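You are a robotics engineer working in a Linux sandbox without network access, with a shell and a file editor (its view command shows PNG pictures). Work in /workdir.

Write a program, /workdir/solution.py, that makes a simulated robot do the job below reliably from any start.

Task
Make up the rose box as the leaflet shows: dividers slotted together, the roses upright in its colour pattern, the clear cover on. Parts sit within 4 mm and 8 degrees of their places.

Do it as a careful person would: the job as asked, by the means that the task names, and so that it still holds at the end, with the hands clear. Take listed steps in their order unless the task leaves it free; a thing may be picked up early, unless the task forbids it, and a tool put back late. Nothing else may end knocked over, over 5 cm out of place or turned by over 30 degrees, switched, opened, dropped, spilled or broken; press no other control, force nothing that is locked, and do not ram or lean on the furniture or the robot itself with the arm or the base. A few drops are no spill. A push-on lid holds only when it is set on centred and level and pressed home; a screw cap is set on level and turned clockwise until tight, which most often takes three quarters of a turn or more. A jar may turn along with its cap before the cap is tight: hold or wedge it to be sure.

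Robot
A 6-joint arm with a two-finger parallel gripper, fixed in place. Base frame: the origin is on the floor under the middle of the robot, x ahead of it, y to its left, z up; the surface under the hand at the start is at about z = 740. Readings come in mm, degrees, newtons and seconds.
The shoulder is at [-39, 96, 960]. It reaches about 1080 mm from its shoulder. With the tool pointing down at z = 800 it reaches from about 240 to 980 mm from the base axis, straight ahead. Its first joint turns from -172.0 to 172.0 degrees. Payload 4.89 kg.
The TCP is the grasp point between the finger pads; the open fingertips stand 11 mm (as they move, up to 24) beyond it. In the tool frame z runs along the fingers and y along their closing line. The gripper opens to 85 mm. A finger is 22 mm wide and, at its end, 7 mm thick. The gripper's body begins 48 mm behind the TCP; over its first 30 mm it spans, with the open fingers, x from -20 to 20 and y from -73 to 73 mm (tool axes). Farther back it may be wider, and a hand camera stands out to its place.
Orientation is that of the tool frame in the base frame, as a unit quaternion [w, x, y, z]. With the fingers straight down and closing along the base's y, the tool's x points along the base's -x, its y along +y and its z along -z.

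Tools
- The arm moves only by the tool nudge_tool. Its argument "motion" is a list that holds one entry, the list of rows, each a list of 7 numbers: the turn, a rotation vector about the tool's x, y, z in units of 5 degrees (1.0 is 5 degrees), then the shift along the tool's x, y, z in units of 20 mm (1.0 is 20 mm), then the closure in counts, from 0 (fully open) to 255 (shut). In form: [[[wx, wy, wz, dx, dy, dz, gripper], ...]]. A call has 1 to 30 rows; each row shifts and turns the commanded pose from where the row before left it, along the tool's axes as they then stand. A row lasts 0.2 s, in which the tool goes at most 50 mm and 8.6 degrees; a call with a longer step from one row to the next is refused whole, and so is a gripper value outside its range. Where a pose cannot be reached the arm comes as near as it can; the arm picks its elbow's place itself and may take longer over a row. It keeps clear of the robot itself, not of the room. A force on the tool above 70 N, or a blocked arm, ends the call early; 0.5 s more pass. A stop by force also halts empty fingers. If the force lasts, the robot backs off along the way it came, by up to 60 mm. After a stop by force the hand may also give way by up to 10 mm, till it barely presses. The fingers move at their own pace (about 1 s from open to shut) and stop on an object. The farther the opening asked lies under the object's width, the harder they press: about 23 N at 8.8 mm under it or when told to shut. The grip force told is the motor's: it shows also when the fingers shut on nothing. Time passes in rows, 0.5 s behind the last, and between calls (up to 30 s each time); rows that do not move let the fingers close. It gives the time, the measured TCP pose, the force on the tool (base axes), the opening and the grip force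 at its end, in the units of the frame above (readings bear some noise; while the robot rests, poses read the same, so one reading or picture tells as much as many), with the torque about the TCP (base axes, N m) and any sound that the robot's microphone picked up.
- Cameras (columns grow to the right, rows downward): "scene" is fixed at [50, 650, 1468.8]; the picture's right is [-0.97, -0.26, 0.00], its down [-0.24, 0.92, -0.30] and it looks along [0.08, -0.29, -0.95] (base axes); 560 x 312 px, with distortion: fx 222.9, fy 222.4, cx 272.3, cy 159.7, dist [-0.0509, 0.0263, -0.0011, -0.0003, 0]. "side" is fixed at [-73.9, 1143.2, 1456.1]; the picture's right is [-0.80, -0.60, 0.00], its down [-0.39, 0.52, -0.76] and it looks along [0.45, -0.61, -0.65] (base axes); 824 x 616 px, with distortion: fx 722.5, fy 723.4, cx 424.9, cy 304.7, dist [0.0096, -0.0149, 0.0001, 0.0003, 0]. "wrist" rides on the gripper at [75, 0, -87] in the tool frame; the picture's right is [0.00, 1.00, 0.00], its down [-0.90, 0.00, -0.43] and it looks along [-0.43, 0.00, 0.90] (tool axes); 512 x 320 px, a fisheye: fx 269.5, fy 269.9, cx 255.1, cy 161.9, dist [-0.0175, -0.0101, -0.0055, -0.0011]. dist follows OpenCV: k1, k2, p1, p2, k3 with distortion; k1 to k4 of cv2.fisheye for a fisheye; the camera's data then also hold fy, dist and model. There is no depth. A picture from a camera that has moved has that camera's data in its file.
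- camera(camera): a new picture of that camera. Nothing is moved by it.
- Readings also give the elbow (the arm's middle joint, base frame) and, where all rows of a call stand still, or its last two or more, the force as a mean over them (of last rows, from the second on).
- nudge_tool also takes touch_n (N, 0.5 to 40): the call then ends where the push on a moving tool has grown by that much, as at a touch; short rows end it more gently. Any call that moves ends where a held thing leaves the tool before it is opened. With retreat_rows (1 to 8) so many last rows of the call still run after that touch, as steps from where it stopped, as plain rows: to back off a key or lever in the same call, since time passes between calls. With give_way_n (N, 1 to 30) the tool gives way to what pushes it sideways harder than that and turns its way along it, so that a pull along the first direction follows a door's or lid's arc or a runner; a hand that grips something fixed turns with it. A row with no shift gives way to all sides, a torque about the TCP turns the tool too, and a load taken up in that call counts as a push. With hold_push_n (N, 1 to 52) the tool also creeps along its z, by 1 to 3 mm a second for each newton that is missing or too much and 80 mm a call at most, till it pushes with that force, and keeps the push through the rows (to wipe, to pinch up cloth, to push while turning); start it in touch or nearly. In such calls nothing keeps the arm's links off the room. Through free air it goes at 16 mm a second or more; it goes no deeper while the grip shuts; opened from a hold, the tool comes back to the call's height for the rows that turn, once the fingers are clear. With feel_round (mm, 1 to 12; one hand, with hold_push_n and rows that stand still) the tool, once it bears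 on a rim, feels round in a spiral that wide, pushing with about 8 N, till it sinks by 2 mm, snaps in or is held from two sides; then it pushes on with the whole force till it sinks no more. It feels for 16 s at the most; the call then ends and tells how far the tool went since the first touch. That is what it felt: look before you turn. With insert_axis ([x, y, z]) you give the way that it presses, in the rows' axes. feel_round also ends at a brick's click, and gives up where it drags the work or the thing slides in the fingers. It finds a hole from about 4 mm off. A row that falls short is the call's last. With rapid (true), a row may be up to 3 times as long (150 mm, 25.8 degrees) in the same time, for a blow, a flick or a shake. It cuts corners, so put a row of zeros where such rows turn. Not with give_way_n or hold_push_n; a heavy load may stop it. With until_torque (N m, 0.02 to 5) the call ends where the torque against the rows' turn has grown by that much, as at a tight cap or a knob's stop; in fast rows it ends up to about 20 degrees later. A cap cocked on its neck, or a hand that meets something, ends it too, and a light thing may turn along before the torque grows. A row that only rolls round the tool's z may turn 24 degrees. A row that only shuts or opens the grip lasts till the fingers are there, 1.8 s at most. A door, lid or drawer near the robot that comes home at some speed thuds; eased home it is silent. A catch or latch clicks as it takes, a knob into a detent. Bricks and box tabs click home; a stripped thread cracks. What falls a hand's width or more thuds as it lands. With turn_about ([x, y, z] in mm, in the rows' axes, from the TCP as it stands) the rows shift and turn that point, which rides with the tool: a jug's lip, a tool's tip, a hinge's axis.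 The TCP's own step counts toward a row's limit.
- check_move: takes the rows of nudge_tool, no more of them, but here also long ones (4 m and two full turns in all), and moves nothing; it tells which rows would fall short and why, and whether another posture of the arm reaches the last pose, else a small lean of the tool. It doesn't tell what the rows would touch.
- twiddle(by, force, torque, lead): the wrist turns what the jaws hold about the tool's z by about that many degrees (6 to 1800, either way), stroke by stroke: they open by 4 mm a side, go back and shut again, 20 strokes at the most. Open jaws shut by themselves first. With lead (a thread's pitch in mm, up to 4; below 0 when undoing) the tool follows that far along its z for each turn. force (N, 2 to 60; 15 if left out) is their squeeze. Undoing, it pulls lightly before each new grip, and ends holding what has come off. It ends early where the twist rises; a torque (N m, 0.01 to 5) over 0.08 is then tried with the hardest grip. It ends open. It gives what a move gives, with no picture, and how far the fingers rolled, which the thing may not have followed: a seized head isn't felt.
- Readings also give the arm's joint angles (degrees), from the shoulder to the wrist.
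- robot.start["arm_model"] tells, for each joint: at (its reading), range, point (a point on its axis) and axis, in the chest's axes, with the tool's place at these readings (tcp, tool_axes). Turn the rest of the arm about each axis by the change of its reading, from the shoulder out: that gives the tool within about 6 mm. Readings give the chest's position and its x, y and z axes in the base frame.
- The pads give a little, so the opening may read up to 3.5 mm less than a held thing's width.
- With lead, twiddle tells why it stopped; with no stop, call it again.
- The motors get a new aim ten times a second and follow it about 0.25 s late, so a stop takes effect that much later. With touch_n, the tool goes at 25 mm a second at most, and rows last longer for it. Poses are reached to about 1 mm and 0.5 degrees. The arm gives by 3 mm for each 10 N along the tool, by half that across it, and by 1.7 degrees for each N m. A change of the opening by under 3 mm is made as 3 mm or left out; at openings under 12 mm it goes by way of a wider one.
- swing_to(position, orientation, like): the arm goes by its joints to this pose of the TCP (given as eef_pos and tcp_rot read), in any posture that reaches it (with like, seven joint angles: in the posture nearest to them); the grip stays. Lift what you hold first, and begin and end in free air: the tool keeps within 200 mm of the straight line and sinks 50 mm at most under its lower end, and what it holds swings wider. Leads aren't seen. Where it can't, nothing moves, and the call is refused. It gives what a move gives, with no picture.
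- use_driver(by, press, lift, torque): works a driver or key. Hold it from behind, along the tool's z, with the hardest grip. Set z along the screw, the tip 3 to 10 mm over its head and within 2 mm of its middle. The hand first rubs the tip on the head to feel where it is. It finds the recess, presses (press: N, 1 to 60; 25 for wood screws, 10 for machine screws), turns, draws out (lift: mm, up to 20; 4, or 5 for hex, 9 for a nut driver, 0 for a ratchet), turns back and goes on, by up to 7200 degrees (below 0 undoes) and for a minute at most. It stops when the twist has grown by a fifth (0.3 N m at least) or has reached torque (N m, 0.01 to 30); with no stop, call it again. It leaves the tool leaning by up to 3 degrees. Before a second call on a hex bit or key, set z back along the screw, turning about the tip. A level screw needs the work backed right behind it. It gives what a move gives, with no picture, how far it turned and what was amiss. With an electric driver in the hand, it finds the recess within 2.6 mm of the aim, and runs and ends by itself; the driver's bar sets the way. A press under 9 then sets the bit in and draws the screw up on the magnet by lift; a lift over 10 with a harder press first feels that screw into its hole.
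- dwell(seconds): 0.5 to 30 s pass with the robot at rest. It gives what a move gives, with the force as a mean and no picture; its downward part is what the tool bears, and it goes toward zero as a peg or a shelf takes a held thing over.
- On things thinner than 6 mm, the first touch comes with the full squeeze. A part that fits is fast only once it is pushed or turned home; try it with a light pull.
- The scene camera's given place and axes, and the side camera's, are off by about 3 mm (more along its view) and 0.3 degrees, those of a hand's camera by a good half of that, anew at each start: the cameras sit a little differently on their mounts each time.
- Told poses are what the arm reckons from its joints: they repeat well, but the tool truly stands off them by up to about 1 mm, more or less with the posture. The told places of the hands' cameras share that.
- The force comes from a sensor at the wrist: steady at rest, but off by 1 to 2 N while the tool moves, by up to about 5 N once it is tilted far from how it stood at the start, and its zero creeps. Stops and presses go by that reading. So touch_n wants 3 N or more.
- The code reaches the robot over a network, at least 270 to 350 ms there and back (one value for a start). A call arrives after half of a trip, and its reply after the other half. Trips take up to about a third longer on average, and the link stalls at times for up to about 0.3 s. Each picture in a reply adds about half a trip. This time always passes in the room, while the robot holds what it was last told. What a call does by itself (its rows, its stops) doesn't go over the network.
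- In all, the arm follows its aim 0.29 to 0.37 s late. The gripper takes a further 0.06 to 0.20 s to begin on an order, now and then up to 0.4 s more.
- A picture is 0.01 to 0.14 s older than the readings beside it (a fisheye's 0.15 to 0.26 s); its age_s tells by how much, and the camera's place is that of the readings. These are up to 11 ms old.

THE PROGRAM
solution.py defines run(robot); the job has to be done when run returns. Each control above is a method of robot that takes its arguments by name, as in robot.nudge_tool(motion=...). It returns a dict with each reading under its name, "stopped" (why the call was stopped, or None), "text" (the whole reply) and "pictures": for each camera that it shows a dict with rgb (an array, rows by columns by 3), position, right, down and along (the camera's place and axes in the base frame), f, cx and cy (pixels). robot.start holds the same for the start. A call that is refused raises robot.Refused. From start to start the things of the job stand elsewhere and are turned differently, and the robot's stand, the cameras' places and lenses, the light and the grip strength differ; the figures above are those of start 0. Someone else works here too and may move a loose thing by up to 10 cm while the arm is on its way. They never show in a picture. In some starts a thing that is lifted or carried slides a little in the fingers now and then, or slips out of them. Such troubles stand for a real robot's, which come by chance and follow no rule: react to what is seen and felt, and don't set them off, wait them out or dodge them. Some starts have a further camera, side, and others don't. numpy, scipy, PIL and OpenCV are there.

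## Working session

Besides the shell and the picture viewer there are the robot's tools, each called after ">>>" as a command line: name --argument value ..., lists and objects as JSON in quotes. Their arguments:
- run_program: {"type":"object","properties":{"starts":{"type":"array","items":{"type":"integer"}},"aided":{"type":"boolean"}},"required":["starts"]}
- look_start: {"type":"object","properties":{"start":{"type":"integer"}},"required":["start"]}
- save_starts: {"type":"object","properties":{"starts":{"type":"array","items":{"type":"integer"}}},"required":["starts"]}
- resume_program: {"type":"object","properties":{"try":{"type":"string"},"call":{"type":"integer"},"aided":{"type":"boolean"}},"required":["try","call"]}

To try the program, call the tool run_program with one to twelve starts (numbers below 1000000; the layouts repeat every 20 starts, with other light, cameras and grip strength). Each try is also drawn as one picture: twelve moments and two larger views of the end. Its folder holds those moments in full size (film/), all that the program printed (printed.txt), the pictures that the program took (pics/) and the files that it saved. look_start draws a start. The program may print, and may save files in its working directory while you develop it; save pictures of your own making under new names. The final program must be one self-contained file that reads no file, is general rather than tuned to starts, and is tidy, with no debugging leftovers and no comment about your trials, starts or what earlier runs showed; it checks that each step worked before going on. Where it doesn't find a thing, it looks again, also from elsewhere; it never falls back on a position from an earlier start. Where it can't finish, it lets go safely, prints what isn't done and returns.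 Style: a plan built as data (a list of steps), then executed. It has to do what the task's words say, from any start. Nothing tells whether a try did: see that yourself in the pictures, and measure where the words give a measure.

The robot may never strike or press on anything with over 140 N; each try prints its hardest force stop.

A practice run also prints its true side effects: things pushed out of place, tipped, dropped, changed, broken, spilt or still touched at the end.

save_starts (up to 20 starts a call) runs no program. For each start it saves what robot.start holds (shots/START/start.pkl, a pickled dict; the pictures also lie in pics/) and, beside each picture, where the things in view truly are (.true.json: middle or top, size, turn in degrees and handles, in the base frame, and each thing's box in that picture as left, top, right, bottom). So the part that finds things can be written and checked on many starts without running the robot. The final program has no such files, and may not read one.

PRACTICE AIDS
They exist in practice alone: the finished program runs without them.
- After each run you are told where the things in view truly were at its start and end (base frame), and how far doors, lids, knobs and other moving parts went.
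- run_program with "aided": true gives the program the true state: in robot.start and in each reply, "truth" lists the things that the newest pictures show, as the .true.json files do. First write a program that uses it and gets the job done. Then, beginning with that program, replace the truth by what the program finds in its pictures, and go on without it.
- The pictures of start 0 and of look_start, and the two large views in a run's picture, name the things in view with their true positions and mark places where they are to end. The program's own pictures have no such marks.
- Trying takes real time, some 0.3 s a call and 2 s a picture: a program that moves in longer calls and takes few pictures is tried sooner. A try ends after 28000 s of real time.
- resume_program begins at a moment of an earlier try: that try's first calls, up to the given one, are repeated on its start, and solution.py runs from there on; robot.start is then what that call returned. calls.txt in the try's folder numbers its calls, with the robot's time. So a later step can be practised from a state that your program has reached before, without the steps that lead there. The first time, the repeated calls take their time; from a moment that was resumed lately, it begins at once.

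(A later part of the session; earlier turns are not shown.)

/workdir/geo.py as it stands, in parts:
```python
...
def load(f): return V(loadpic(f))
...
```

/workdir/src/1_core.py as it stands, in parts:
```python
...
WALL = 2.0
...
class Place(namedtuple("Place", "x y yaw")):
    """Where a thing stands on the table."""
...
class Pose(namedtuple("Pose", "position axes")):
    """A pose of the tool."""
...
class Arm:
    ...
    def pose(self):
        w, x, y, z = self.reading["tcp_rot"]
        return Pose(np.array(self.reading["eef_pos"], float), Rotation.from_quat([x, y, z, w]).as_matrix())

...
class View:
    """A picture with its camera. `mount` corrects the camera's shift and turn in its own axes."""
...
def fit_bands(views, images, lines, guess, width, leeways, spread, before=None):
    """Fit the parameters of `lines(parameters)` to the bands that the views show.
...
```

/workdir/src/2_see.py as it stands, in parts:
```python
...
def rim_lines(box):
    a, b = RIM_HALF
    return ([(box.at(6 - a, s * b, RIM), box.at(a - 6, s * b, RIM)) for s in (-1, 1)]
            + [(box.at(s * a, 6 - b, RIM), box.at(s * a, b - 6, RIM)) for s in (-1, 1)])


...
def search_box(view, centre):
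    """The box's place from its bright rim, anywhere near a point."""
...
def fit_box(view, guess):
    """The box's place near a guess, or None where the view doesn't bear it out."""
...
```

```bash
cd /workdir && ls && cat src/1_core.py
```

```text
exp_head.py
fitlab.py
geo.py
mont.py
pics
runs
shots
solution.py
src
start0
t1.py
t2.py
t3.py
t4.py
v
"""Make up the rose gift box: slot the dividers in, set the roses, put the cover on.

Lengths are in mm, angles in degrees, forces in N, all in the base frame.
"""
from collections import namedtuple

import cv2
import numpy as np
from scipy.ndimage import gaussian_filter1d
from scipy.optimize import least_squares
from scipy.spatial.transform import Rotation

# Heights of the work place.
TABLE = 740.0
MAT = TABLE + 9
FLOOR = MAT + 3                 # the inside of the box
RIM = MAT + 43
TRAVEL = 900.0                  # the TCP clears everything here, also with a part in the hand
SURVEY = 960.0

# Sizes of the parts.
PITCH = 58.0                    # of the cells
RIM_HALF = (117.0, 88.0)        # middle lines of the box's walls
WALL = 2.0
LONG, SHORT = 231.0, 173.0
DIVIDER_HEIGHT, DIVIDER_THICKNESS = 34.0, 3.0
ROSE_HEIGHT, HEAD_RADIUS = 56.0, 21.0
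COVER_HALF, COVER_HEIGHT = (121.5, 92.5), 66.0
RIBBON, KNOT, BOW = 12.0, 18.0, 74.0

# The hand.
WIDEST = 85.0
CAMERA = np.array([75.0, 0.0, -87.0])
UP = np.array([0.0, 0.0, 1.0])


class Setback(Exception):
    """An attempt failed in a way that a new attempt may mend."""


# ---------------------------------------------------------------- geometry

def wrap(angle, period=360.0):
    return (angle + period / 2) % period - period / 2


def direction(angle):
    return np.array([np.cos(np.radians(angle)), np.sin(np.radians(angle)), 0.0])


def bearing(vector):
    return float(np.degrees(np.arctan2(vector[1], vector[0])))


def turn(axis, angle):
    return Rotation.from_rotvec(np.radians(angle) * np.asarray(axis, float)).as_matrix()


def attitude(heading, lean=0.0):
    """Tool axes with the camera looking along `heading` and the fingers leaning that way."""
    return turn(UP, heading) @ turn([0, 1, 0], -lean) @ np.diag([-1.0, 1.0, -1.0])


def apart(a, b):
    return float(np.hypot(a[0] - b[0], a[1] - b[1]))


class Place(namedtuple("Place", "x y yaw")):
    """Where a thing stands on the table."""

    def at(self, along=0.0, across=0.0, z=0.0):
        return (np.array([self.x, self.y, z]) + along * direction(self.yaw)
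                + across * direction(self.yaw + 90))

    def shifted(self, along=0.0, across=0.0, by=0.0):
        return Place(*self.at(along, across)[:2], self.yaw + by)

    def facing(self, heading):
        """The same place of a thing with two like ends, with its yaw nearest to `heading`."""
        return Place(self.x, self.y, heading + wrap(self.yaw - heading, 180))

    def local(self, points):
        offset = np.asarray(points, float)[..., :2] - [self.x, self.y]
        return offset @ np.array([direction(self.yaw)[:2], direction(self.yaw + 90)[:2]]).T


class Pose(namedtuple("Pose", "position axes")):
    """A pose of the tool."""

    def moved(self, shift):
        return Pose(self.position + shift, self.axes)

    def at_height(self, z):
        return Pose(np.array([*self.position[:2], z]), self.axes)

    def turned(self, axis, angle, about):
        rotation = turn(axis, angle)
        return Pose(about + rotation @ (self.position - about), rotation @ self.axes)

    def carrying(self, start, goal):
        """The pose that takes a thing, held at place `start` in this pose, to place `goal`."""
        return self.turned(UP, goal.yaw - start.yaw, start.at()).moved(goal.at() - start.at())

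    @property
    def heading(self):
        return bearing(self.axes[:, 1]) - 90


def camera_pose(point, heading, lean=0.0):
    """The pose with the camera straight above `point` and the TCP at its height."""
    axes = attitude(heading, lean)
    return Pose(point - (axes @ CAMERA) * [1, 1, 0], axes)


def tip_length(opening):
    """How far the fingertips stand beyond the TCP."""
    return np.sqrt(57.5 ** 2 - (opening / 2 - 5.7) ** 2) - 33.0


def hand_blocks(opening):
    """The hand as blocks in the tool frame, each given by its x, y and z ranges."""
    tip, half = tip_length(opening), opening / 2
    blocks = [((-20, 20), (-73, 73), (-95, -48)), ((-58, 40), (-40, 40), (-200, -80)),
              ((62, 88), (-14, 14), (-110, -81)), ((88, 99), (-14, 14), (-115, -95))]
    for side in (-1, 1):
        blocks += [((-11, 11), (side * half, side * (half + 8)), (tip - 38, tip)),
                   ((-14, 14), (side * half, side * (half + 17)), (tip - 46, tip - 32)),
                   ((-20, 20), (side * (half + 2), side * (half + 33)), (-60, tip - 42))]
    return blocks


def block_points(block, spacing):
    ranges = [np.linspace(a, b, int(np.ceil(abs(b - a) / spacing)) + 1) for a, b in block]
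    return np.stack(np.meshgrid(*ranges), -1).reshape(-1, 3)


class Obstacle(namedtuple("Obstacle", "place half radius top")):
    """An upright prism: a rectangle of the given half sizes, grown by `radius`."""

    def distance(self, points):
        outside = np.maximum(np.abs(self.place.local(points)) - self.half, 0)
        return np.maximum(np.linalg.norm(outside, axis=-1) - self.radius, points[..., 2] - self.top)


def clearance(pose, opening, obstacles):
    """The least distance from the hand to the obstacles."""
    points = np.concatenate([block_points(block, 9) for block in hand_blocks(opening)])
    points = pose.position + points @ pose.axes.T
    points = points[points[:, 2] < TRAVEL]
    return min((obstacle.distance(points).min(initial=99.0) for obstacle in obstacles), default=99.0)


# ---------------------------------------------------------------- the arm

class Arm:
    """Moves the tool along straight lines and keeps track of the commanded pose."""

    def __init__(self, robot):
        self.robot = robot
        self.reading = robot.start
        self.aim = self.pose
        self.opening = WIDEST
        model = robot.start["arm_model"]
        points, axes = np.array(model["point"]), np.array(model["axis"])
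        lateral = axes[1]
        self.base = np.array(robot.start["chest position"]) + points[0]
        self.stretch = sum(np.linalg.norm(np.cross(points[b] - points[a], lateral))
                           for a, b in ((1, 3), (3, 4)))
        self.side_offset = (points[6] - points[0]) @ lateral
        self.wrist_length = abs((points[6] - points[4]) @ axes[5])
        self.hand_length = (np.array(model["tcp"]) - points[5]) @ axes[6]

    @property
    def pose(self):
        w, x, y, z = self.reading["tcp_rot"]
        return Pose(np.array(self.reading["eef_pos"], float), Rotation.from_quat([x, y, z, w]).as_matrix())

    @property
    def force(self):
        return np.array(self.reading["contact_force"], float)

    @property
    def width(self):
        return self.reading["gripper_width"]

    def outward(self, point):
        return bearing(np.asarray(point)[:2] - self.base[:2])

    def posture(self, pose):
        """The reach that is to spare at a pose, and the angle of the last joint there."""
        along = pose.axes[:, 2]
        wrist = pose.position - self.hand_length * along - self.base
        radius = max(np.hypot(*wrist[:2]), self.side_offset)
        lateral = direction(bearing(wrist) - np.degrees(np.arcsin(self.side_offset / radius)) + 90)
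        link = np.cross(along, lateral)
        link /= np.linalg.norm(link)
        spare = self.stretch - np.linalg.norm(np.cross(wrist - self.wrist_length * link, lateral))
        return spare, np.degrees(np.arctan2(link @ pose.axes[:, 1], -link @ pose.axes[:, 0]))

    def reaches(self, *poses):
        for pose in poses:
            spare, roll = self.posture(pose)
            if spare < 4 or abs(roll) > 155 or apart(pose.position, self.base) < 230:
                return False
        return True

    def easier(self, point, yaw):
        """Of the two headings along a line, the one that points away from the robot."""
        outward = self.outward(point)
        return outward + wrap(yaw - outward, 180)

    def within_reach(self, pose):
        """The pose, drawn in or pushed out just so far that the arm takes it with ease."""
        outward = direction(self.outward(pose.position))
        pose = pose.moved(outward * max(0.0, 300 - apart(pose.position, self.base)))
        while self.posture(pose)[0] < 6:
            pose = pose.moved(-4 * outward)
        return pose

    def _send(self, rows, **limits):
        counts = int(round(255 * (1 - self.opening / WIDEST)))
        motion = [[float(value) for value in row] + [counts] for row in rows]
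        self.reading = self.robot.nudge_tool(motion=[motion], **limits)
        return self.reading["stopped"]

    def _rows(self, goal, stride):
        """Rows from the commanded pose to the goal, turning the way that the last joint allows."""
        start = self.aim
        spin = wrap(goal.heading - start.heading)
        if abs(self.posture(start)[1] - spin - self.posture(goal)[1]) > 180:
            spin -= 360 * np.sign(spin)
        tilt = Rotation.from_matrix(start.axes.T @ turn(UP, -spin) @ goal.axes).as_rotvec()
        shift = goal.position - start.position
        angle = np.hypot(spin, np.degrees(np.linalg.norm(tilt))) * 1.05
        count = int(np.ceil(max(np.linalg.norm(shift) / stride, angle / 8, 1)))
        rows, poses = [], [start]
        for part in np.arange(1, count + 1) / count:
            axes = turn(UP, spin * part) @ start.axes @ Rotation.from_rotvec(tilt * part).as_matrix()
            before = poses[-1].axes
            rows.append([*np.degrees(Rotation.from_matrix(before.T @ axes).as_rotvec()) / 5,
                         *before.T @ shift / count / 20])
            poses.append(Pose(start.position + shift * part, axes))
        return rows, poses[1:]

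    def move(self, goal, stride=40.0, touch=None, bearing_on=False):
        """Go straight to a pose. With `touch`, stop at that force and tell whether it was met.

        `bearing_on` says that the tool may end in contact, so that it stands off its aim.
        """
        rows, poses = self._rows(goal, stride)
        limits = {"touch_n": touch} if touch else {}
        for first in range(0, len(rows), 30):
            stopped = self._send(rows[first:first + 30], **limits)
            self.aim = poses[first:first + 30][-1]
            error = self.pose.position - self.aim.position
            if stopped or (np.linalg.norm(error) > 2.5 and not bearing_on):
                self.aim = self.pose
            elif not bearing_on:
                self.aim = self.aim.moved(0.3 * error)
            if stopped and touch and "as much as was asked" in stopped:
                return True
            if stopped:
                raise Setback(stopped)
        return False

    def rise(self, z, stride=40.0):
        if self.aim.position[2] < z - 1:
            self.move(self.within_reach(self.aim.at_height(z)), stride)

    def travel(self, goal, z=TRAVEL, stride=40.0):
        """Go to a pose by way of a height at which nothing is in the way."""
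        self.rise(z, stride)
        if goal.position[2] < z - 1:
            self.move(self.within_reach(goal.at_height(z)), stride)
        self.move(goal, stride)

    def set_opening(self, opening):
        self.opening = float(np.clip(opening, 0, WIDEST))
        self._send([[0] * 6])
        return self.width


# ---------------------------------------------------------------- pictures

class View:
    """A picture with its camera. `mount` corrects the camera's shift and turn in its own axes."""

    def __init__(self, picture, mount=np.zeros(6), pose=None, opening=WIDEST):
        self.picture, self.pose, self.opening = picture, pose, opening
        self.rgb = np.asarray(picture["rgb"], np.float32)
        u, _, vt = np.linalg.svd(np.array([picture[k] for k in ("right", "down", "along")], float))
        self.told = np.array(picture["position"], float), u @ vt
        self.focal = np.array([picture["f"], picture.get("fy", picture["f"])])
        self.centre = np.array([picture["cx"], picture["cy"]])
        self.fisheye = picture.get("model") == "fisheye"
        self.dist = np.array(picture.get("dist", np.zeros(5)), float)
        self.remount(mount)

    def remount(self, mount):
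        position, axes = self.told
        self.position = position + mount[:3] @ axes
        self.axes = Rotation.from_rotvec(np.radians(mount[3:])).as_matrix() @ axes

    def project(self, points):
        """Pixels of points; those behind or far beside the camera come to lie off the picture."""
        q = (np.asarray(points, float) - self.position) @ self.axes.T
        radius = np.hypot(q[..., 0], q[..., 1]) + 1e-9
        angle = np.arctan2(radius, q[..., 2])
        seen = angle < 1.12
        angle, k = np.minimum(angle, 1.12), self.dist
        if self.fisheye:
            bent = angle * np.polyval([*k[::-1], 1], angle ** 2)
            flat = q[..., :2] * (bent / radius)[..., None]
        else:
            x, y = np.moveaxis(q[..., :2] * (np.tan(angle) / radius)[..., None], -1, 0)
            r2 = x * x + y * y
            gain = np.polyval([k[4], k[1], k[0], 1], r2)
            flat = np.stack([x * gain + 2 * k[2] * x * y + k[3] * (r2 + 2 * x * x),
                             y * gain + k[2] * (r2 + 2 * y * y) + 2 * k[3] * x * y], -1)
        return np.where(seen[..., None], flat * self.focal + self.centre, -1000.0)

    def sights(self, pixels):
        """Unit rays of a fisheye's pixels, in the camera's axes."""
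        flat = (np.asarray(pixels, float) - self.centre) / self.focal
        bent = np.linalg.norm(flat, axis=-1) + 1e-9
        angle = bent
        for _ in range(8):
            angle = bent / np.polyval([*self.dist[::-1], 1], angle ** 2)
        return np.concatenate([flat * (np.sin(angle) / bent)[..., None], np.cos(angle)[..., None]], -1)

    def on_level(self, pixels, z):
        rays = self.sights(pixels) @ self.axes
        return self.position + rays * ((z - self.position[2]) / rays[..., 2])[..., None]

    def sample(self, image, points):
        return sample(image, self.project(points))

    @property
    def clear(self):
        """1 where the picture shows the room, 0 where the hand may hide it."""
        mask = np.ones(self.rgb.shape[:2], np.float32)
        if self.pose is not None:
            for block in hand_blocks(self.opening)[4:]:
                pixels = self.project(self.pose.position + block_points(block, 20) @ self.pose.axes.T)
                hull = cv2.convexHull(pixels[pixels[:, 0] > -999].astype(np.int32))
                cv2.fillConvexPoly(mask, hull, 0)
        return cv2.erode(mask, np.ones((7, 7)))


def sample(image, pixels):
    """The image's values at any array of pixels; zero off the picture."""
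    pixels = np.asarray(pixels, np.float32)
    flat = pixels.reshape(-1, 2)
    rows = np.pad(flat, ((0, -len(flat) % 512), (0, 0))).reshape(-1, 512, 2)
    values = cv2.remap(np.asarray(image, np.float32), rows[..., 0], rows[..., 1], cv2.INTER_LINEAR)
    return values.reshape(-1, *image.shape[2:])[:len(flat)].reshape(pixels.shape[:-1] + image.shape[2:])


def blurred(image, sigma):
    return cv2.GaussianBlur(np.asarray(image, np.float32), (0, 0), sigma)


class Grid:
    """A level square of sample points, for views from above."""

    def __init__(self, centre, half, cell):
        self.cell = cell
        steps = np.arange(-half, half + cell / 2, cell)
        self.xy = np.stack(np.meshgrid(centre[0] + steps, centre[1] + steps), -1)

    def at(self, z):
        return np.dstack([self.xy, np.full(self.xy.shape[:2], z)])

    def stencil(self, half, yaw):
        """Coordinates along and across `yaw` on a small square of cells."""
        steps = np.arange(-int(half / self.cell), int(half / self.cell) + 1) * self.cell
        return np.moveaxis(Place(0, 0, yaw).local(np.stack(np.meshgrid(steps, steps), -1)), -1, 0)

    def best_match(self, image, half, shape, yaws):
        """The place where the mean of an image under `shape(along, across)` is greatest."""
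        best = (-np.inf, None)
        for yaw in yaws:
            kernel = shape(*self.stencil(half, yaw)).astype(np.float32)
            score = cv2.filter2D(image, -1, kernel / kernel[kernel > 0].sum(), borderType=cv2.BORDER_CONSTANT)
            best = max(best, (float(score.max()), Place(*self.xy.reshape(-1, 2)[score.argmax()], yaw)),
                       key=lambda match: match[0])
        return best


def trace_band(view, image, start, end, width, leeway):
    """Pixels on the middle line of a bright, level band that runs about from start to end."""
    length = np.linalg.norm(end - start)
    along = (end - start) / length
    points = start + np.linspace(0, length, max(2, int(length / 4)))[:, None] * along
    pixels = view.project(points)
    tangents, sides = view.project(points + along) - pixels, view.project(points + np.cross(UP, along)) - pixels
    found = []
    for pixel, tangent, side in zip(pixels, tangents, sides):
        if not 0 < np.linalg.norm(tangent) < 20:
            continue
        tangent = tangent / np.linalg.norm(tangent)
        normal = np.array([-tangent[1], tangent[0]])
        scale = min(abs(side @ normal), 20)
        half, reach = max(width * scale / 2, 1.1), max(leeway * scale, 1.5)
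        offsets = np.arange(-(reach + half + 2), reach + half + 2, 0.25)
        patch = pixel + offsets[None, :, None] * normal + np.arange(-2, 3)[:, None, None] * tangent
        inside = ((patch > 0) & (patch < np.array(image.shape[::-1]) - 1)).all((0, 2))
        profile = sample(image, patch).mean(0)
        slope = gaussian_filter1d(profile, 2.4, order=1) * 4 * (gaussian_filter1d(inside * 1.0, 2.4) > 0.99)
        middles = np.arange(-reach, reach, 0.05)
        rising, falling = np.interp(middles - half, offsets, slope), -np.interp(middles + half, offsets, slope)
        strength = np.sqrt(np.maximum(rising, 0) * np.maximum(falling, 0))
        best = strength.argmax()
        if 0 < best < len(middles) - 1 and strength[best] > 0.03 * (np.interp(middles[best], offsets, profile) + 20):
            found.append(pixel + middles[best] * normal)
    return np.reshape(found, (-1, 2))


def fit_bands(views, images, lines, guess, width, leeways, spread, before=None):
    """Fit the parameters of `lines(parameters)` to the bands that the views show.

    `spread` tells how far each parameter may stray from the guess, and `before` is called
    with the parameters ahead of each use of the views. Gives the parameters and the number
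    of points that bear out each line.
    """
    guess = parameters = np.array(guess, float)

    def misses(values):
        if before:
            before(values)
        segments, errors = lines(values), []
        for view, index, sights in traces:
            normal = np.cross(segments[index][0] - view.position, segments[index][1] - view.position)
            errors.append(view.focal[0] * sights @ view.axes @ normal / np.linalg.norm(normal))
        return errors

    for leeway in leeways:
        traces = [(view, index, view.sights(trace_band(view, image, *segment, width, leeway)))
                  for view, image in zip(views, images) for index, segment in enumerate(lines(parameters))]
        for scale in (leeway, 0.4):
            parameters = least_squares(lambda values: np.concatenate([*misses(values), 0.4 * (values - guess) / spread]),
                                       parameters, loss="cauchy", f_scale=scale).x
        errors = misses(parameters)
    support = np.zeros(len(lines(parameters)), int)
    for (_, index, _), error in zip(traces, errors):
        support[index] += np.sum(np.abs(error) < 1.0)
    return parameters, support
```

```bash
cd /workdir && cat src/2_see.py src/3_job.py src/4_exp.py src/9_dev.py; cat mont.py geo.py
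```

```text
# ---------------------------------------------------------------- colours

def channels(view, sigma=0.8):
    return np.moveaxis(blurred(view.rgb, sigma) + 4, -1, 0)


def is_blue(view):
    r, g, b = channels(view)
    return (b > 1.4 * r) & (b > 1.1 * g) & (b > 30)


def is_mat(view):
    r, g, b = channels(view, 1.2)
    return (g > 1.22 * r) & (g > 1.04 * b) & (b > 0.6 * g)


def is_cream(view):
    r, g, b = channels(view)
    return (r > 0.98 * g) & (r < 1.25 * g) & (b > 0.62 * g) & (b < 1.02 * g) & (g > 0.55 * np.percentile(g, 99.5))


def yellowness(view):
    r, g, b = np.moveaxis(view.rgb, -1, 0)
    return np.maximum(np.minimum(r, 1.25 * g) - b - 10, 0)


# ---------------------------------------------------------------- the box

def rim_lines(box):
    a, b = RIM_HALF
    return ([(box.at(6 - a, s * b, RIM), box.at(a - 6, s * b, RIM)) for s in (-1, 1)]
            + [(box.at(s * a, 6 - b, RIM), box.at(s * a, b - 6, RIM)) for s in (-1, 1)])


def spot_box(views, centre):
    """Roughly where blue patches of the box's size lie within green, the likeliest first."""
    grid, found = Grid(centre, 1100, 6), []
    for view in views:
        points = grid.at((MAT + RIM) / 2)
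        blue = cv2.morphologyEx(np.uint8(view.sample(is_blue(view), points) > 0.5), cv2.MORPH_OPEN, np.ones((3, 3)))
        green = view.sample(is_mat(view), points)
        count, labels, stats, _ = cv2.connectedComponentsWithStats(blue)
        for label in range(1, count):
            share = stats[label, cv2.CC_STAT_AREA] * grid.cell ** 2 / (4 * RIM_HALF[0] * RIM_HALF[1])
            if 0.2 < share < 2.5:
                patch = np.uint8(labels == label)
                ring = cv2.dilate(patch, np.ones((13, 13))) > patch
                found.append((green[ring].mean() * min(share, 1), grid.xy[patch > 0].mean(0)))
    return [point for score, point in sorted(found, key=lambda entry: -entry[0]) if score > 0.04]


def search_box(view, centre):
    """The box's place from its bright rim, anywhere near a point."""
    grid = Grid(centre, 300, 2.0)
    light = view.rgb.mean(2)
    ridge = cv2.morphologyEx(blurred(light, 0.6), cv2.MORPH_TOPHAT, np.ones((5, 5))) / (light + 20)
    ridge = np.minimum(ridge, 0.15) * is_blue(view)
    ridge = blurred(view.sample(ridge, grid.at(RIM)), 1.2)

    def outline(along, across):
        return np.abs(np.maximum(np.abs(along) - RIM_HALF[0], np.abs(across) - RIM_HALF[1])) < 1.5

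    return grid.best_match(ridge, 150, outline, np.arange(0, 180, 2.0))[1]


def fit_box(view, guess):
    """The box's place near a guess, or None where the view doesn't bear it out."""
    values, support = fit_bands([view], [view.rgb.mean(2)], lambda v: rim_lines(Place(*v)), guess, WALL,
                                (5, 2, 1.2), [20, 20, 10])
    if support[:2].max() >= 15 and support[2:].max() >= 15 and np.sum(support >= 8) >= 3:
        return Place(*values)
    return None


def fit_mount(views, box):
    """The hand camera's error on its mount, from views of the box under several headings."""
    def remount(values):
        for view in views:
            view.remount(values[3:])

    values, support = fit_bands(views, [view.rgb.mean(2) for view in views], lambda v: rim_lines(Place(*v[:3])),
                                [*box, *np.zeros(6)], WALL, (6, 2.5, 1.2), [30, 30, 10, 2, 2, 2, 0.1, 0.1, 0.1], remount)
    if support.min() < 30:
        raise Setback("the box's rim doesn't show in all views")
    return Place(*values[:3]), values[3:]


# ---------------------------------------------------------------- the dividers

def spot_dividers(view):
    """Rough places and lengths of the upright dividers that a view shows whole."""
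    grid, found = Grid(view.position, 400, 1.0), []
    points = grid.at(MAT + DIVIDER_HEIGHT)
    cream = np.uint8(view.sample(is_cream(view) * view.clear, points) > 0.5)
    count, labels, stats, _ = cv2.connectedComponentsWithStats(cream)
    for label in np.flatnonzero(stats[1:, cv2.CC_STAT_AREA] > 200) + 1:
        (x, y), (a, b), yaw = cv2.minAreaRect(np.float32(grid.xy[labels == label]))
        found.append((Place(x, y, yaw if a > b else yaw + 90), max(a, b), min(a, b)))
    return found


def fit_top_edge(view, guess, top, reach, leeway):
    """The line of a divider's top edge over the stretch `reach`; its place along it is kept."""
    def lines(values):
        place = guess.shifted(0, *values)
        return [(place.at(reach[0], 0, top), place.at(reach[1], 0, top))]

    values, support = fit_bands([view], [view.rgb[..., 0]], lines, [0, 0], DIVIDER_THICKNESS, (leeway, 1.5), [20, 10])
    return guess.shifted(0, *values) if support[0] >= 0.5 * (reach[1] - reach[0]) / 4 else None


def edge_profile(view, place, top, steps):
    """The brightness along a divider's top edge, as a share of the usual."""
    points = place.at(0, 0, top) + steps[:, None, None] * direction(place.yaw) \
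        + np.array([-0.5, 0, 0.5])[:, None] * direction(place.yaw + 90)
    seen = view.sample(np.ones(view.rgb.shape[:2]), points).min(1) > 0.99
    profile = view.sample(view.rgb[..., 0], points).mean(1)
    return profile / max(np.percentile(profile, 80), 1), seen


def fit_near_end(view, place, length, top, leeway):
    """The divider's place from the end that points against its yaw, or None."""
    steps = np.arange(-leeway - 4, leeway + 12, 0.1) - length / 2
    profile, seen = edge_profile(view, place, top, steps)
    slope = gaussian_filter1d(profile, 5, order=1) * 10 * (gaussian_filter1d(seen * 1.0, 5) > 0.99)
    strong = np.flatnonzero(slope > max(0.7 * slope.max(), 0.08))
    if not len(strong):
        return None
    last = strong[strong > strong[-1] - 15]
    return place.shifted(steps[last[slope[last].argmax()]] + length / 2)


def fit_near_slot(view, place, top, leeway):
    """A long divider's place from the slot that lies against its yaw, or None."""
    steps = np.arange(-leeway - 8, leeway + 8, 0.1) - PITCH
    profile, seen = edge_profile(view, place, top, steps)
    slope = gaussian_filter1d(profile, 5, order=1) * 10 * (gaussian_filter1d(seen * 1.0, 5) > 0.99)
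    return steps, profile


# ---------------------------------------------------------------- the job

class Job:
    def __init__(self, robot):
        self.robot, self.arm = robot, Arm(robot)
        self.mount = np.zeros(6)
        self.box = None

    def look(self):
        picture = self.robot.camera(camera="wrist")["pictures"]["wrist"]
        return View(picture, self.mount, self.arm.pose, self.arm.width)

    def look_from(self, pose, z=TRAVEL):
        self.arm.travel(self.arm.within_reach(pose), z)
        return self.look()

    def find_box(self):
        arm = self.arm
        views = [View(picture) for picture in self.robot.start["pictures"].values()]
        for point in spot_box(views, arm.base):
            pose = Pose(np.array([*point, SURVEY]), attitude(arm.outward(point)))
            view = self.look_from(pose, SURVEY)
            box = fit_box(view, search_box(view, point))
            if box:
                break
        away = arm.easier(box, box.yaw + 90)
        box = box.facing(away + 90)
        views = [self.look_from(Pose(box.at(z=z), attitude(away + by)), z)
                 for by, z in ((-90, 900), (0, 900), (90, 900), (0, 850))]
        self.box, self.mount = fit_mount(views, box)
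        print("box", self.box, "mount", self.mount)
def run(robot):
    job=Job(robot); arm=job.arm; job.find_box(); box=job.box
    for along in (-330,-150,30,210,390):
        p=box.at(along,60,SURVEY); h=arm.easier(p,box.yaw)
        job.look_from(Pose(p+15*direction(h),attitude(h)),SURVEY)
    p=box.at(285,-67,920); h=arm.easier(p,box.yaw)
    v=job.look_from(camera_pose(p-100*direction(h),h))
    print([(np.round(a,1),round(b),round(c)) for a,b,c in spot_dividers(v)])


import json as _json
np.set_printoptions(suppress=True,precision=2,linewidth=220)
class _Log:
    def __init__(s,r): s._r=r; s.start=r.start; s.Refused=r.Refused; s.n=0; s.last=r.start; s.f=open('log.jsonl','w'); s.truth=r.start.get('truth')
    def __getattr__(s,name):
        def call(**kw):
            r=getattr(s._r,name)(**kw); s.n+=1
            if 'truth' in r: s.truth=r['truth']
            if 'eef_pos' in r:
                s.last=r
                extra={k:v for k,v in kw.items() if k!='motion'}
                print('   #%d'%s.n,'t',r['t'],r['eef_pos'],'F',r['contact_force'],'M',r['moment'],'w',r['gripper_width'],r['finger_force'],extra or '',(r['stopped'] or '')[:90], [l for l in r['text'].split('\n') if 'sound' in l or 'short' in l or 'felt' in l] or '')
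            if name=='camera':
                p=r['pictures'][kw['camera']]
                s.f.write(_json.dumps({'n':s.n,'cam':kw['camera'],'pos':[float(x) for x in p['position']],'eef':s.last['eef_pos'],'rot':s.last['tcp_rot'],'w':s.last['gripper_width'],'truth':r.get('truth')})+'\n'); s.f.flush()
                print('   #%d'%s.n,'picture',kw['camera'])
            return r
        return call
_run=run
def run(robot): _run(_Log(robot))
import sys
from PIL import Image, ImageDraw
def mont(files,out,cols=2,scale=2):
    ims=[Image.open(f).convert('RGB') for f in files]
    w,h=int(ims[0].width*scale),int(ims[0].height*scale)
    W=Image.new('RGB',(cols*w,h*((len(ims)+cols-1)//cols)))
    for k,im in enumerate(ims):
        t=im.resize((w,h),Image.LANCZOS); ImageDraw.Draw(t).text((3,3),files[k][-22:],fill=(255,255,0))
        W.paste(t,((k%cols)*w,(k//cols)*h))
    W.save(out)
if __name__=='__main__':
    mont(sys.argv[4:],sys.argv[1],int(sys.argv[2]),float(sys.argv[3]))
import json, numpy as np, cv2
from PIL import Image
class V:
    def __init__(s,pic):
        s.rgb=np.asarray(pic['rgb']); s.p=np.array(pic['position'],float)
        R=np.array([pic['right'],pic['down'],pic['along']],float)
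        u,_,vt=np.linalg.svd(R); s.R=u@vt
        s.f=np.array([pic['f'],pic['fy']]); s.c=np.array([pic['cx'],pic['cy']]); s.k=np.array(pic['dist'],float); s.fish=pic['model']=='fisheye'
    def proj(s,P):
        P=np.asarray(P,float); q=(P-s.p)@s.R.T
        if s.fish:
            r=np.hypot(q[...,0],q[...,1])+1e-12; t=np.arctan2(r,q[...,2]); t2=t*t; k=s.k
            d=t*(1+t2*(k[0]+t2*(k[1]+t2*(k[2]+t2*k[3]))))
            return q[...,:2]*(d/r)[...,None]*s.f+s.c
        x,y=q[...,0]/q[...,2],q[...,1]/q[...,2]; r2=x*x+y*y; k=s.k
        g=1+r2*(k[0]+r2*(k[1]+r2*k[4]))
        return np.stack([x*g+2*k[2]*x*y+k[3]*(r2+2*x*x),y*g+k[2]*(r2+2*y*y)+2*k[3]*x*y],-1)*s.f+s.c
    def ray(s,uv):
        uv=np.asarray(uv,float); K=np.array([[s.f[0],0,s.c[0]],[0,s.f[1],s.c[1]],[0,0,1]])
        n=(cv2.fisheye.undistortPoints if s.fish else cv2.undistortPoints)(uv.reshape(-1,1,2),K,s.k).reshape(-1,2)
        d=np.c_[n,np.ones(len(n))]@s.R; d/=np.linalg.norm(d,axis=1,keepdims=True)
        return d.reshape(uv.shape[:-1]+(3,))
    def onz(s,uv,z):
        d=s.ray(uv); return s.p+d*((z-s.p[2])/d[...,2])[...,None]
    def plane(s,o,a,b,na,nb):
        P=np.array(o)+np.arange(na)[None,:,None]*np.array(a)+np.arange(nb)[:,None,None]*np.array(b)
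        uv=s.proj(P).astype(np.float32)
        return cv2.remap(s.rgb,uv[...,0],uv[...,1],cv2.INTER_CUBIC)
def loadpic(f):
    d=json.load(open(f[:-4]+'.json')); d['rgb']=np.array(Image.open(f).convert('RGB')); return d
def load(f): return V(loadpic(f))
def tri(vs,uvs):
    A=np.zeros((3,3));b=np.zeros(3)
    for v,uv in zip(vs,uvs):
        d=v.ray(np.array(uv,float)); M=np.eye(3)-np.outer(d,d); A+=M; b+=M@v.p
    P=np.linalg.solve(A,b)
    return P,[np.round(v.proj(P)-uv,1) for v,uv in zip(vs,uvs)]
```

```bash
cd /workdir && ls runs runs/005_start10 runs/005_start10/pics runs/005_start0/pics && python3 mont.py v/m.png 2 1.5 $(ls runs/005_start10/pics/*wrist.png | head -4)
```

```text
runs:
002_start0
003_start0
004_start0
005_start0
005_start10
005_start15
005_start16
005_start6
005_start9

runs/005_start0/pics:
000_scene.json
000_scene.png
000_side.json
000_side.png
000_wrist.json
000_wrist.png
002_wrist.json
002_wrist.png
005_wrist.json
005_wrist.png
007_wrist.json
007_wrist.png
010_wrist.json
010_wrist.png
012_wrist.json
012_wrist.png
016_wrist.json
016_wrist.png
019_wrist.json
019_wrist.png
021_wrist.json
021_wrist.png
024_wrist.json
024_wrist.png
026_wrist.json
026_wrist.png
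029_wrist.json
029_wrist.png

runs/005_start10:
calls.txt
film
film.png
log.jsonl
pics
printed.txt
solution.py

runs/005_start10/pics:
000_scene.json
000_scene.png
000_side.json
000_side.png
000_wrist.json
000_wrist.png
002_wrist.json
002_wrist.png
004_wrist.json
004_wrist.png
007_wrist.json
007_wrist.png
```

View /workdir/v/m.png

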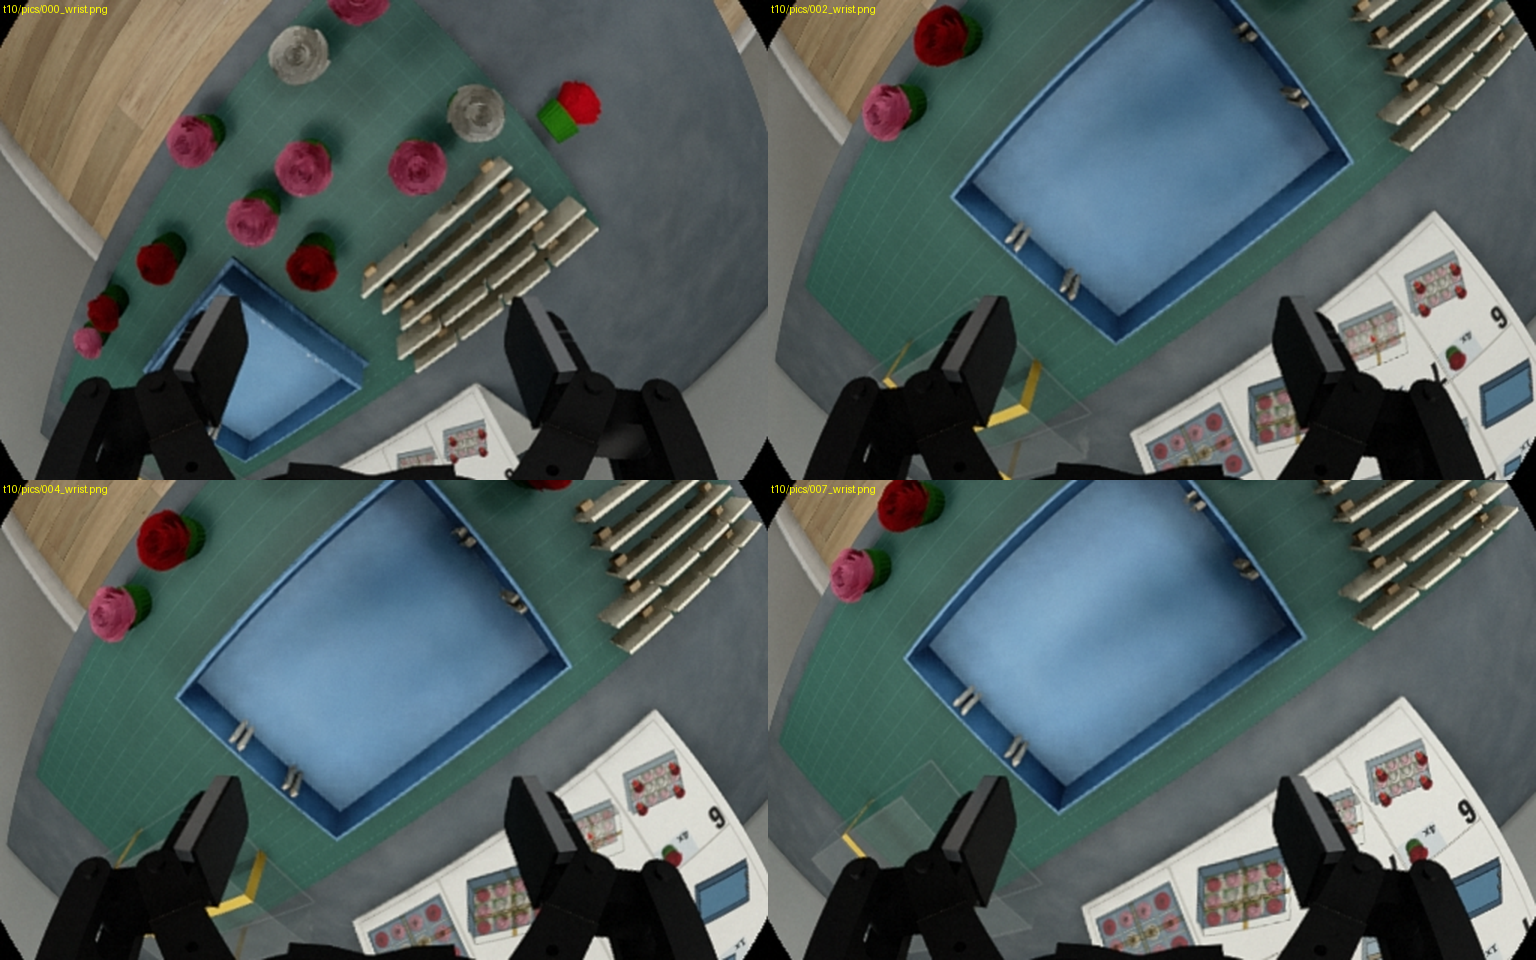

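```bash
cd /workdir && cat > lab.py <<'EOF'
import json, glob, pickle, numpy as np, cv2, sys
from PIL import Image
np.set_printoptions(suppress=True,precision=2,linewidth=220)
exec(open('src/1_core.py').read()); exec(open('src/2_see.py').read())
def loadpic(f):
    d=json.load(open(f[:-4]+'.json')); d['rgb']=np.array(Image.open(f).convert('RGB')); return d
def views(run,mount=np.zeros(6)):
    fs=sorted(glob.glob(f'runs/{run}/pics/*_wrist.png'))
    fs=[f for f in fs if not f.endswith('000_wrist.png')]
    L=[json.loads(l) for l in open(f'runs/{run}/log.jsonl')]
    L=[l for l in L if l['cam']=='wrist']
    out=[]
    for f,l in zip(fs[-len(L):],L):
        w,x,y,z=l['rot']
        v=View(loadpic(f),np.array(l.get('mount',mount),float),Pose(np.array(l['eef']),Rotation.from_quat([x,y,z,w]).as_matrix()),l['w']); v.file=f; v.log=l
        out.append(v)
    return out
def truth(s):
    T={}
    for f in glob.glob(f'shots/{s}/**/*.true.json',recursive=True):
        d=json.load(open(f))
        for t in (d if isinstance(d,list) else d.get('things',[])): T[t['name']]=t
    return T
def save(ims,out,cols=2,scale=1):
    ims=[np.clip(i,0,255).astype(np.uint8) for i in ims]
    ims=[np.dstack([i]*3) if i.ndim==2 else i for i in ims]
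    h=max(i.shape[0] for i in ims); w=max(i.shape[1] for i in ims)
    W=np.zeros((h*((len(ims)+cols-1)//cols),w*cols,3),np.uint8)
    for k,i in enumerate(ims): W[(k//cols)*h:(k//cols)*h+i.shape[0],(k%cols)*w:(k%cols)*w+i.shape[1]]=i
    Image.fromarray(W).resize((int(W.shape[1]*scale),int(W.shape[0]*scale)),Image.LANCZOS).save(out)
MOUNTS={0:[0.05,1.24,1.49,.2,-.17,-.03],6:[1.14,-.12,.29,.2,.15,.03],9:[.33,1.94,2.45,.1,-.18,-.02],15:[.53,-1.12,.91,.15,-.15,-.01],16:[1.38,-.38,-1.82,.03,-.34,-.02]}
EOF
cat > t5.py <<'EOF'
from lab import *
for v in views('005_start10'):
    g=search_box(v,v.pose.position); print(v.pose.position,g, fit_box(v,g))
    values, support = fit_bands([v], [v.rgb.mean(2)], lambda v: rim_lines(Place(*v)), g, WALL,(5, 2, 1.2), [20, 20, 10]); print(values,support)
EOF
python3 t5.py; ls shots/0 shots/0/pics; head -c 900 shots/0/pics/*scene.true.json
```

```text
[780.5  33.4 960.6] Place(x=np.float64(776.5), y=np.float64(31.4), yaw=np.float64(134.0)) None
[777.31  29.87 134.96] [55  0  0 31]
[762.   41.7 960. ] Place(x=np.float64(776.0), y=np.float64(31.700000000000003), yaw=np.float64(134.0)) None
[778.33  31.45 134.8 ] [ 0 51  0 37]
[785.3  73.7 960.1] Place(x=np.float64(777.3), y=np.float64(31.700000000000003), yaw=np.float64(134.0)) None
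[777.56  30.29 134.95] [55  0  0 29]
shots/0:
pics
start.pkl

shots/0/pics:
000_scene.json
000_scene.png
000_scene.true.json
000_side.json
000_side.png
000_side.true.json
000_wrist.json
000_wrist.png
000_wrist.true.json
{"time_s": 0.0, "things": [{"name": "long divider", "centre": [518.0, 710.0, 766.0], "size": [231.0, 3.0, 34.0], "yaw": -90.0, "tilt": 0, "foot_top_z": [749.0, 783.0], "box": [102, 173, 142, 247]}, {"name": "long divider", "centre": [544.0, 710.0, 766.0], "size": [231.0, 3.0, 34.0], "yaw": -90.0, "tilt": 0, "foot_top_z": [749.0, 783.0], "box": [94, 170, 135, 245]}, {"name": "short divider", "centre": [440.0, 710.0, 766.0], "size": [173.0, 3.0, 34.0], "yaw": -90.0, "tilt": 0, "foot_top_z": [749.0, 783.0], "box": [130, 188, 160, 244]}, {"name": "short divider", "centre": [466.0, 710.0, 766.0], "size": [173.0, 3.0, 34.0], "yaw": -90.0, "tilt": 0, "foot_top_z": [749.0, 783.0], "box": [122, 185, 152, 242]}, {"name": "short divider", "centre": [492.0, 710.0, 766.0], "size": [173.0, 3.0, 34.0], "yaw": -90.0, "tilt": 0, "foot_top_z": [749.0, 783.0], "box": [114, 183, 146, 239]}, {"name": "red pa
```

```bash
cd /workdir && python3 mont.py v/m.png 3 1.2 $(ls runs/005_start6/pics/*wrist.png | tail -6) $(ls runs/005_start9/pics/*wrist.png | tail -3)
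```

```text
(no output)
```

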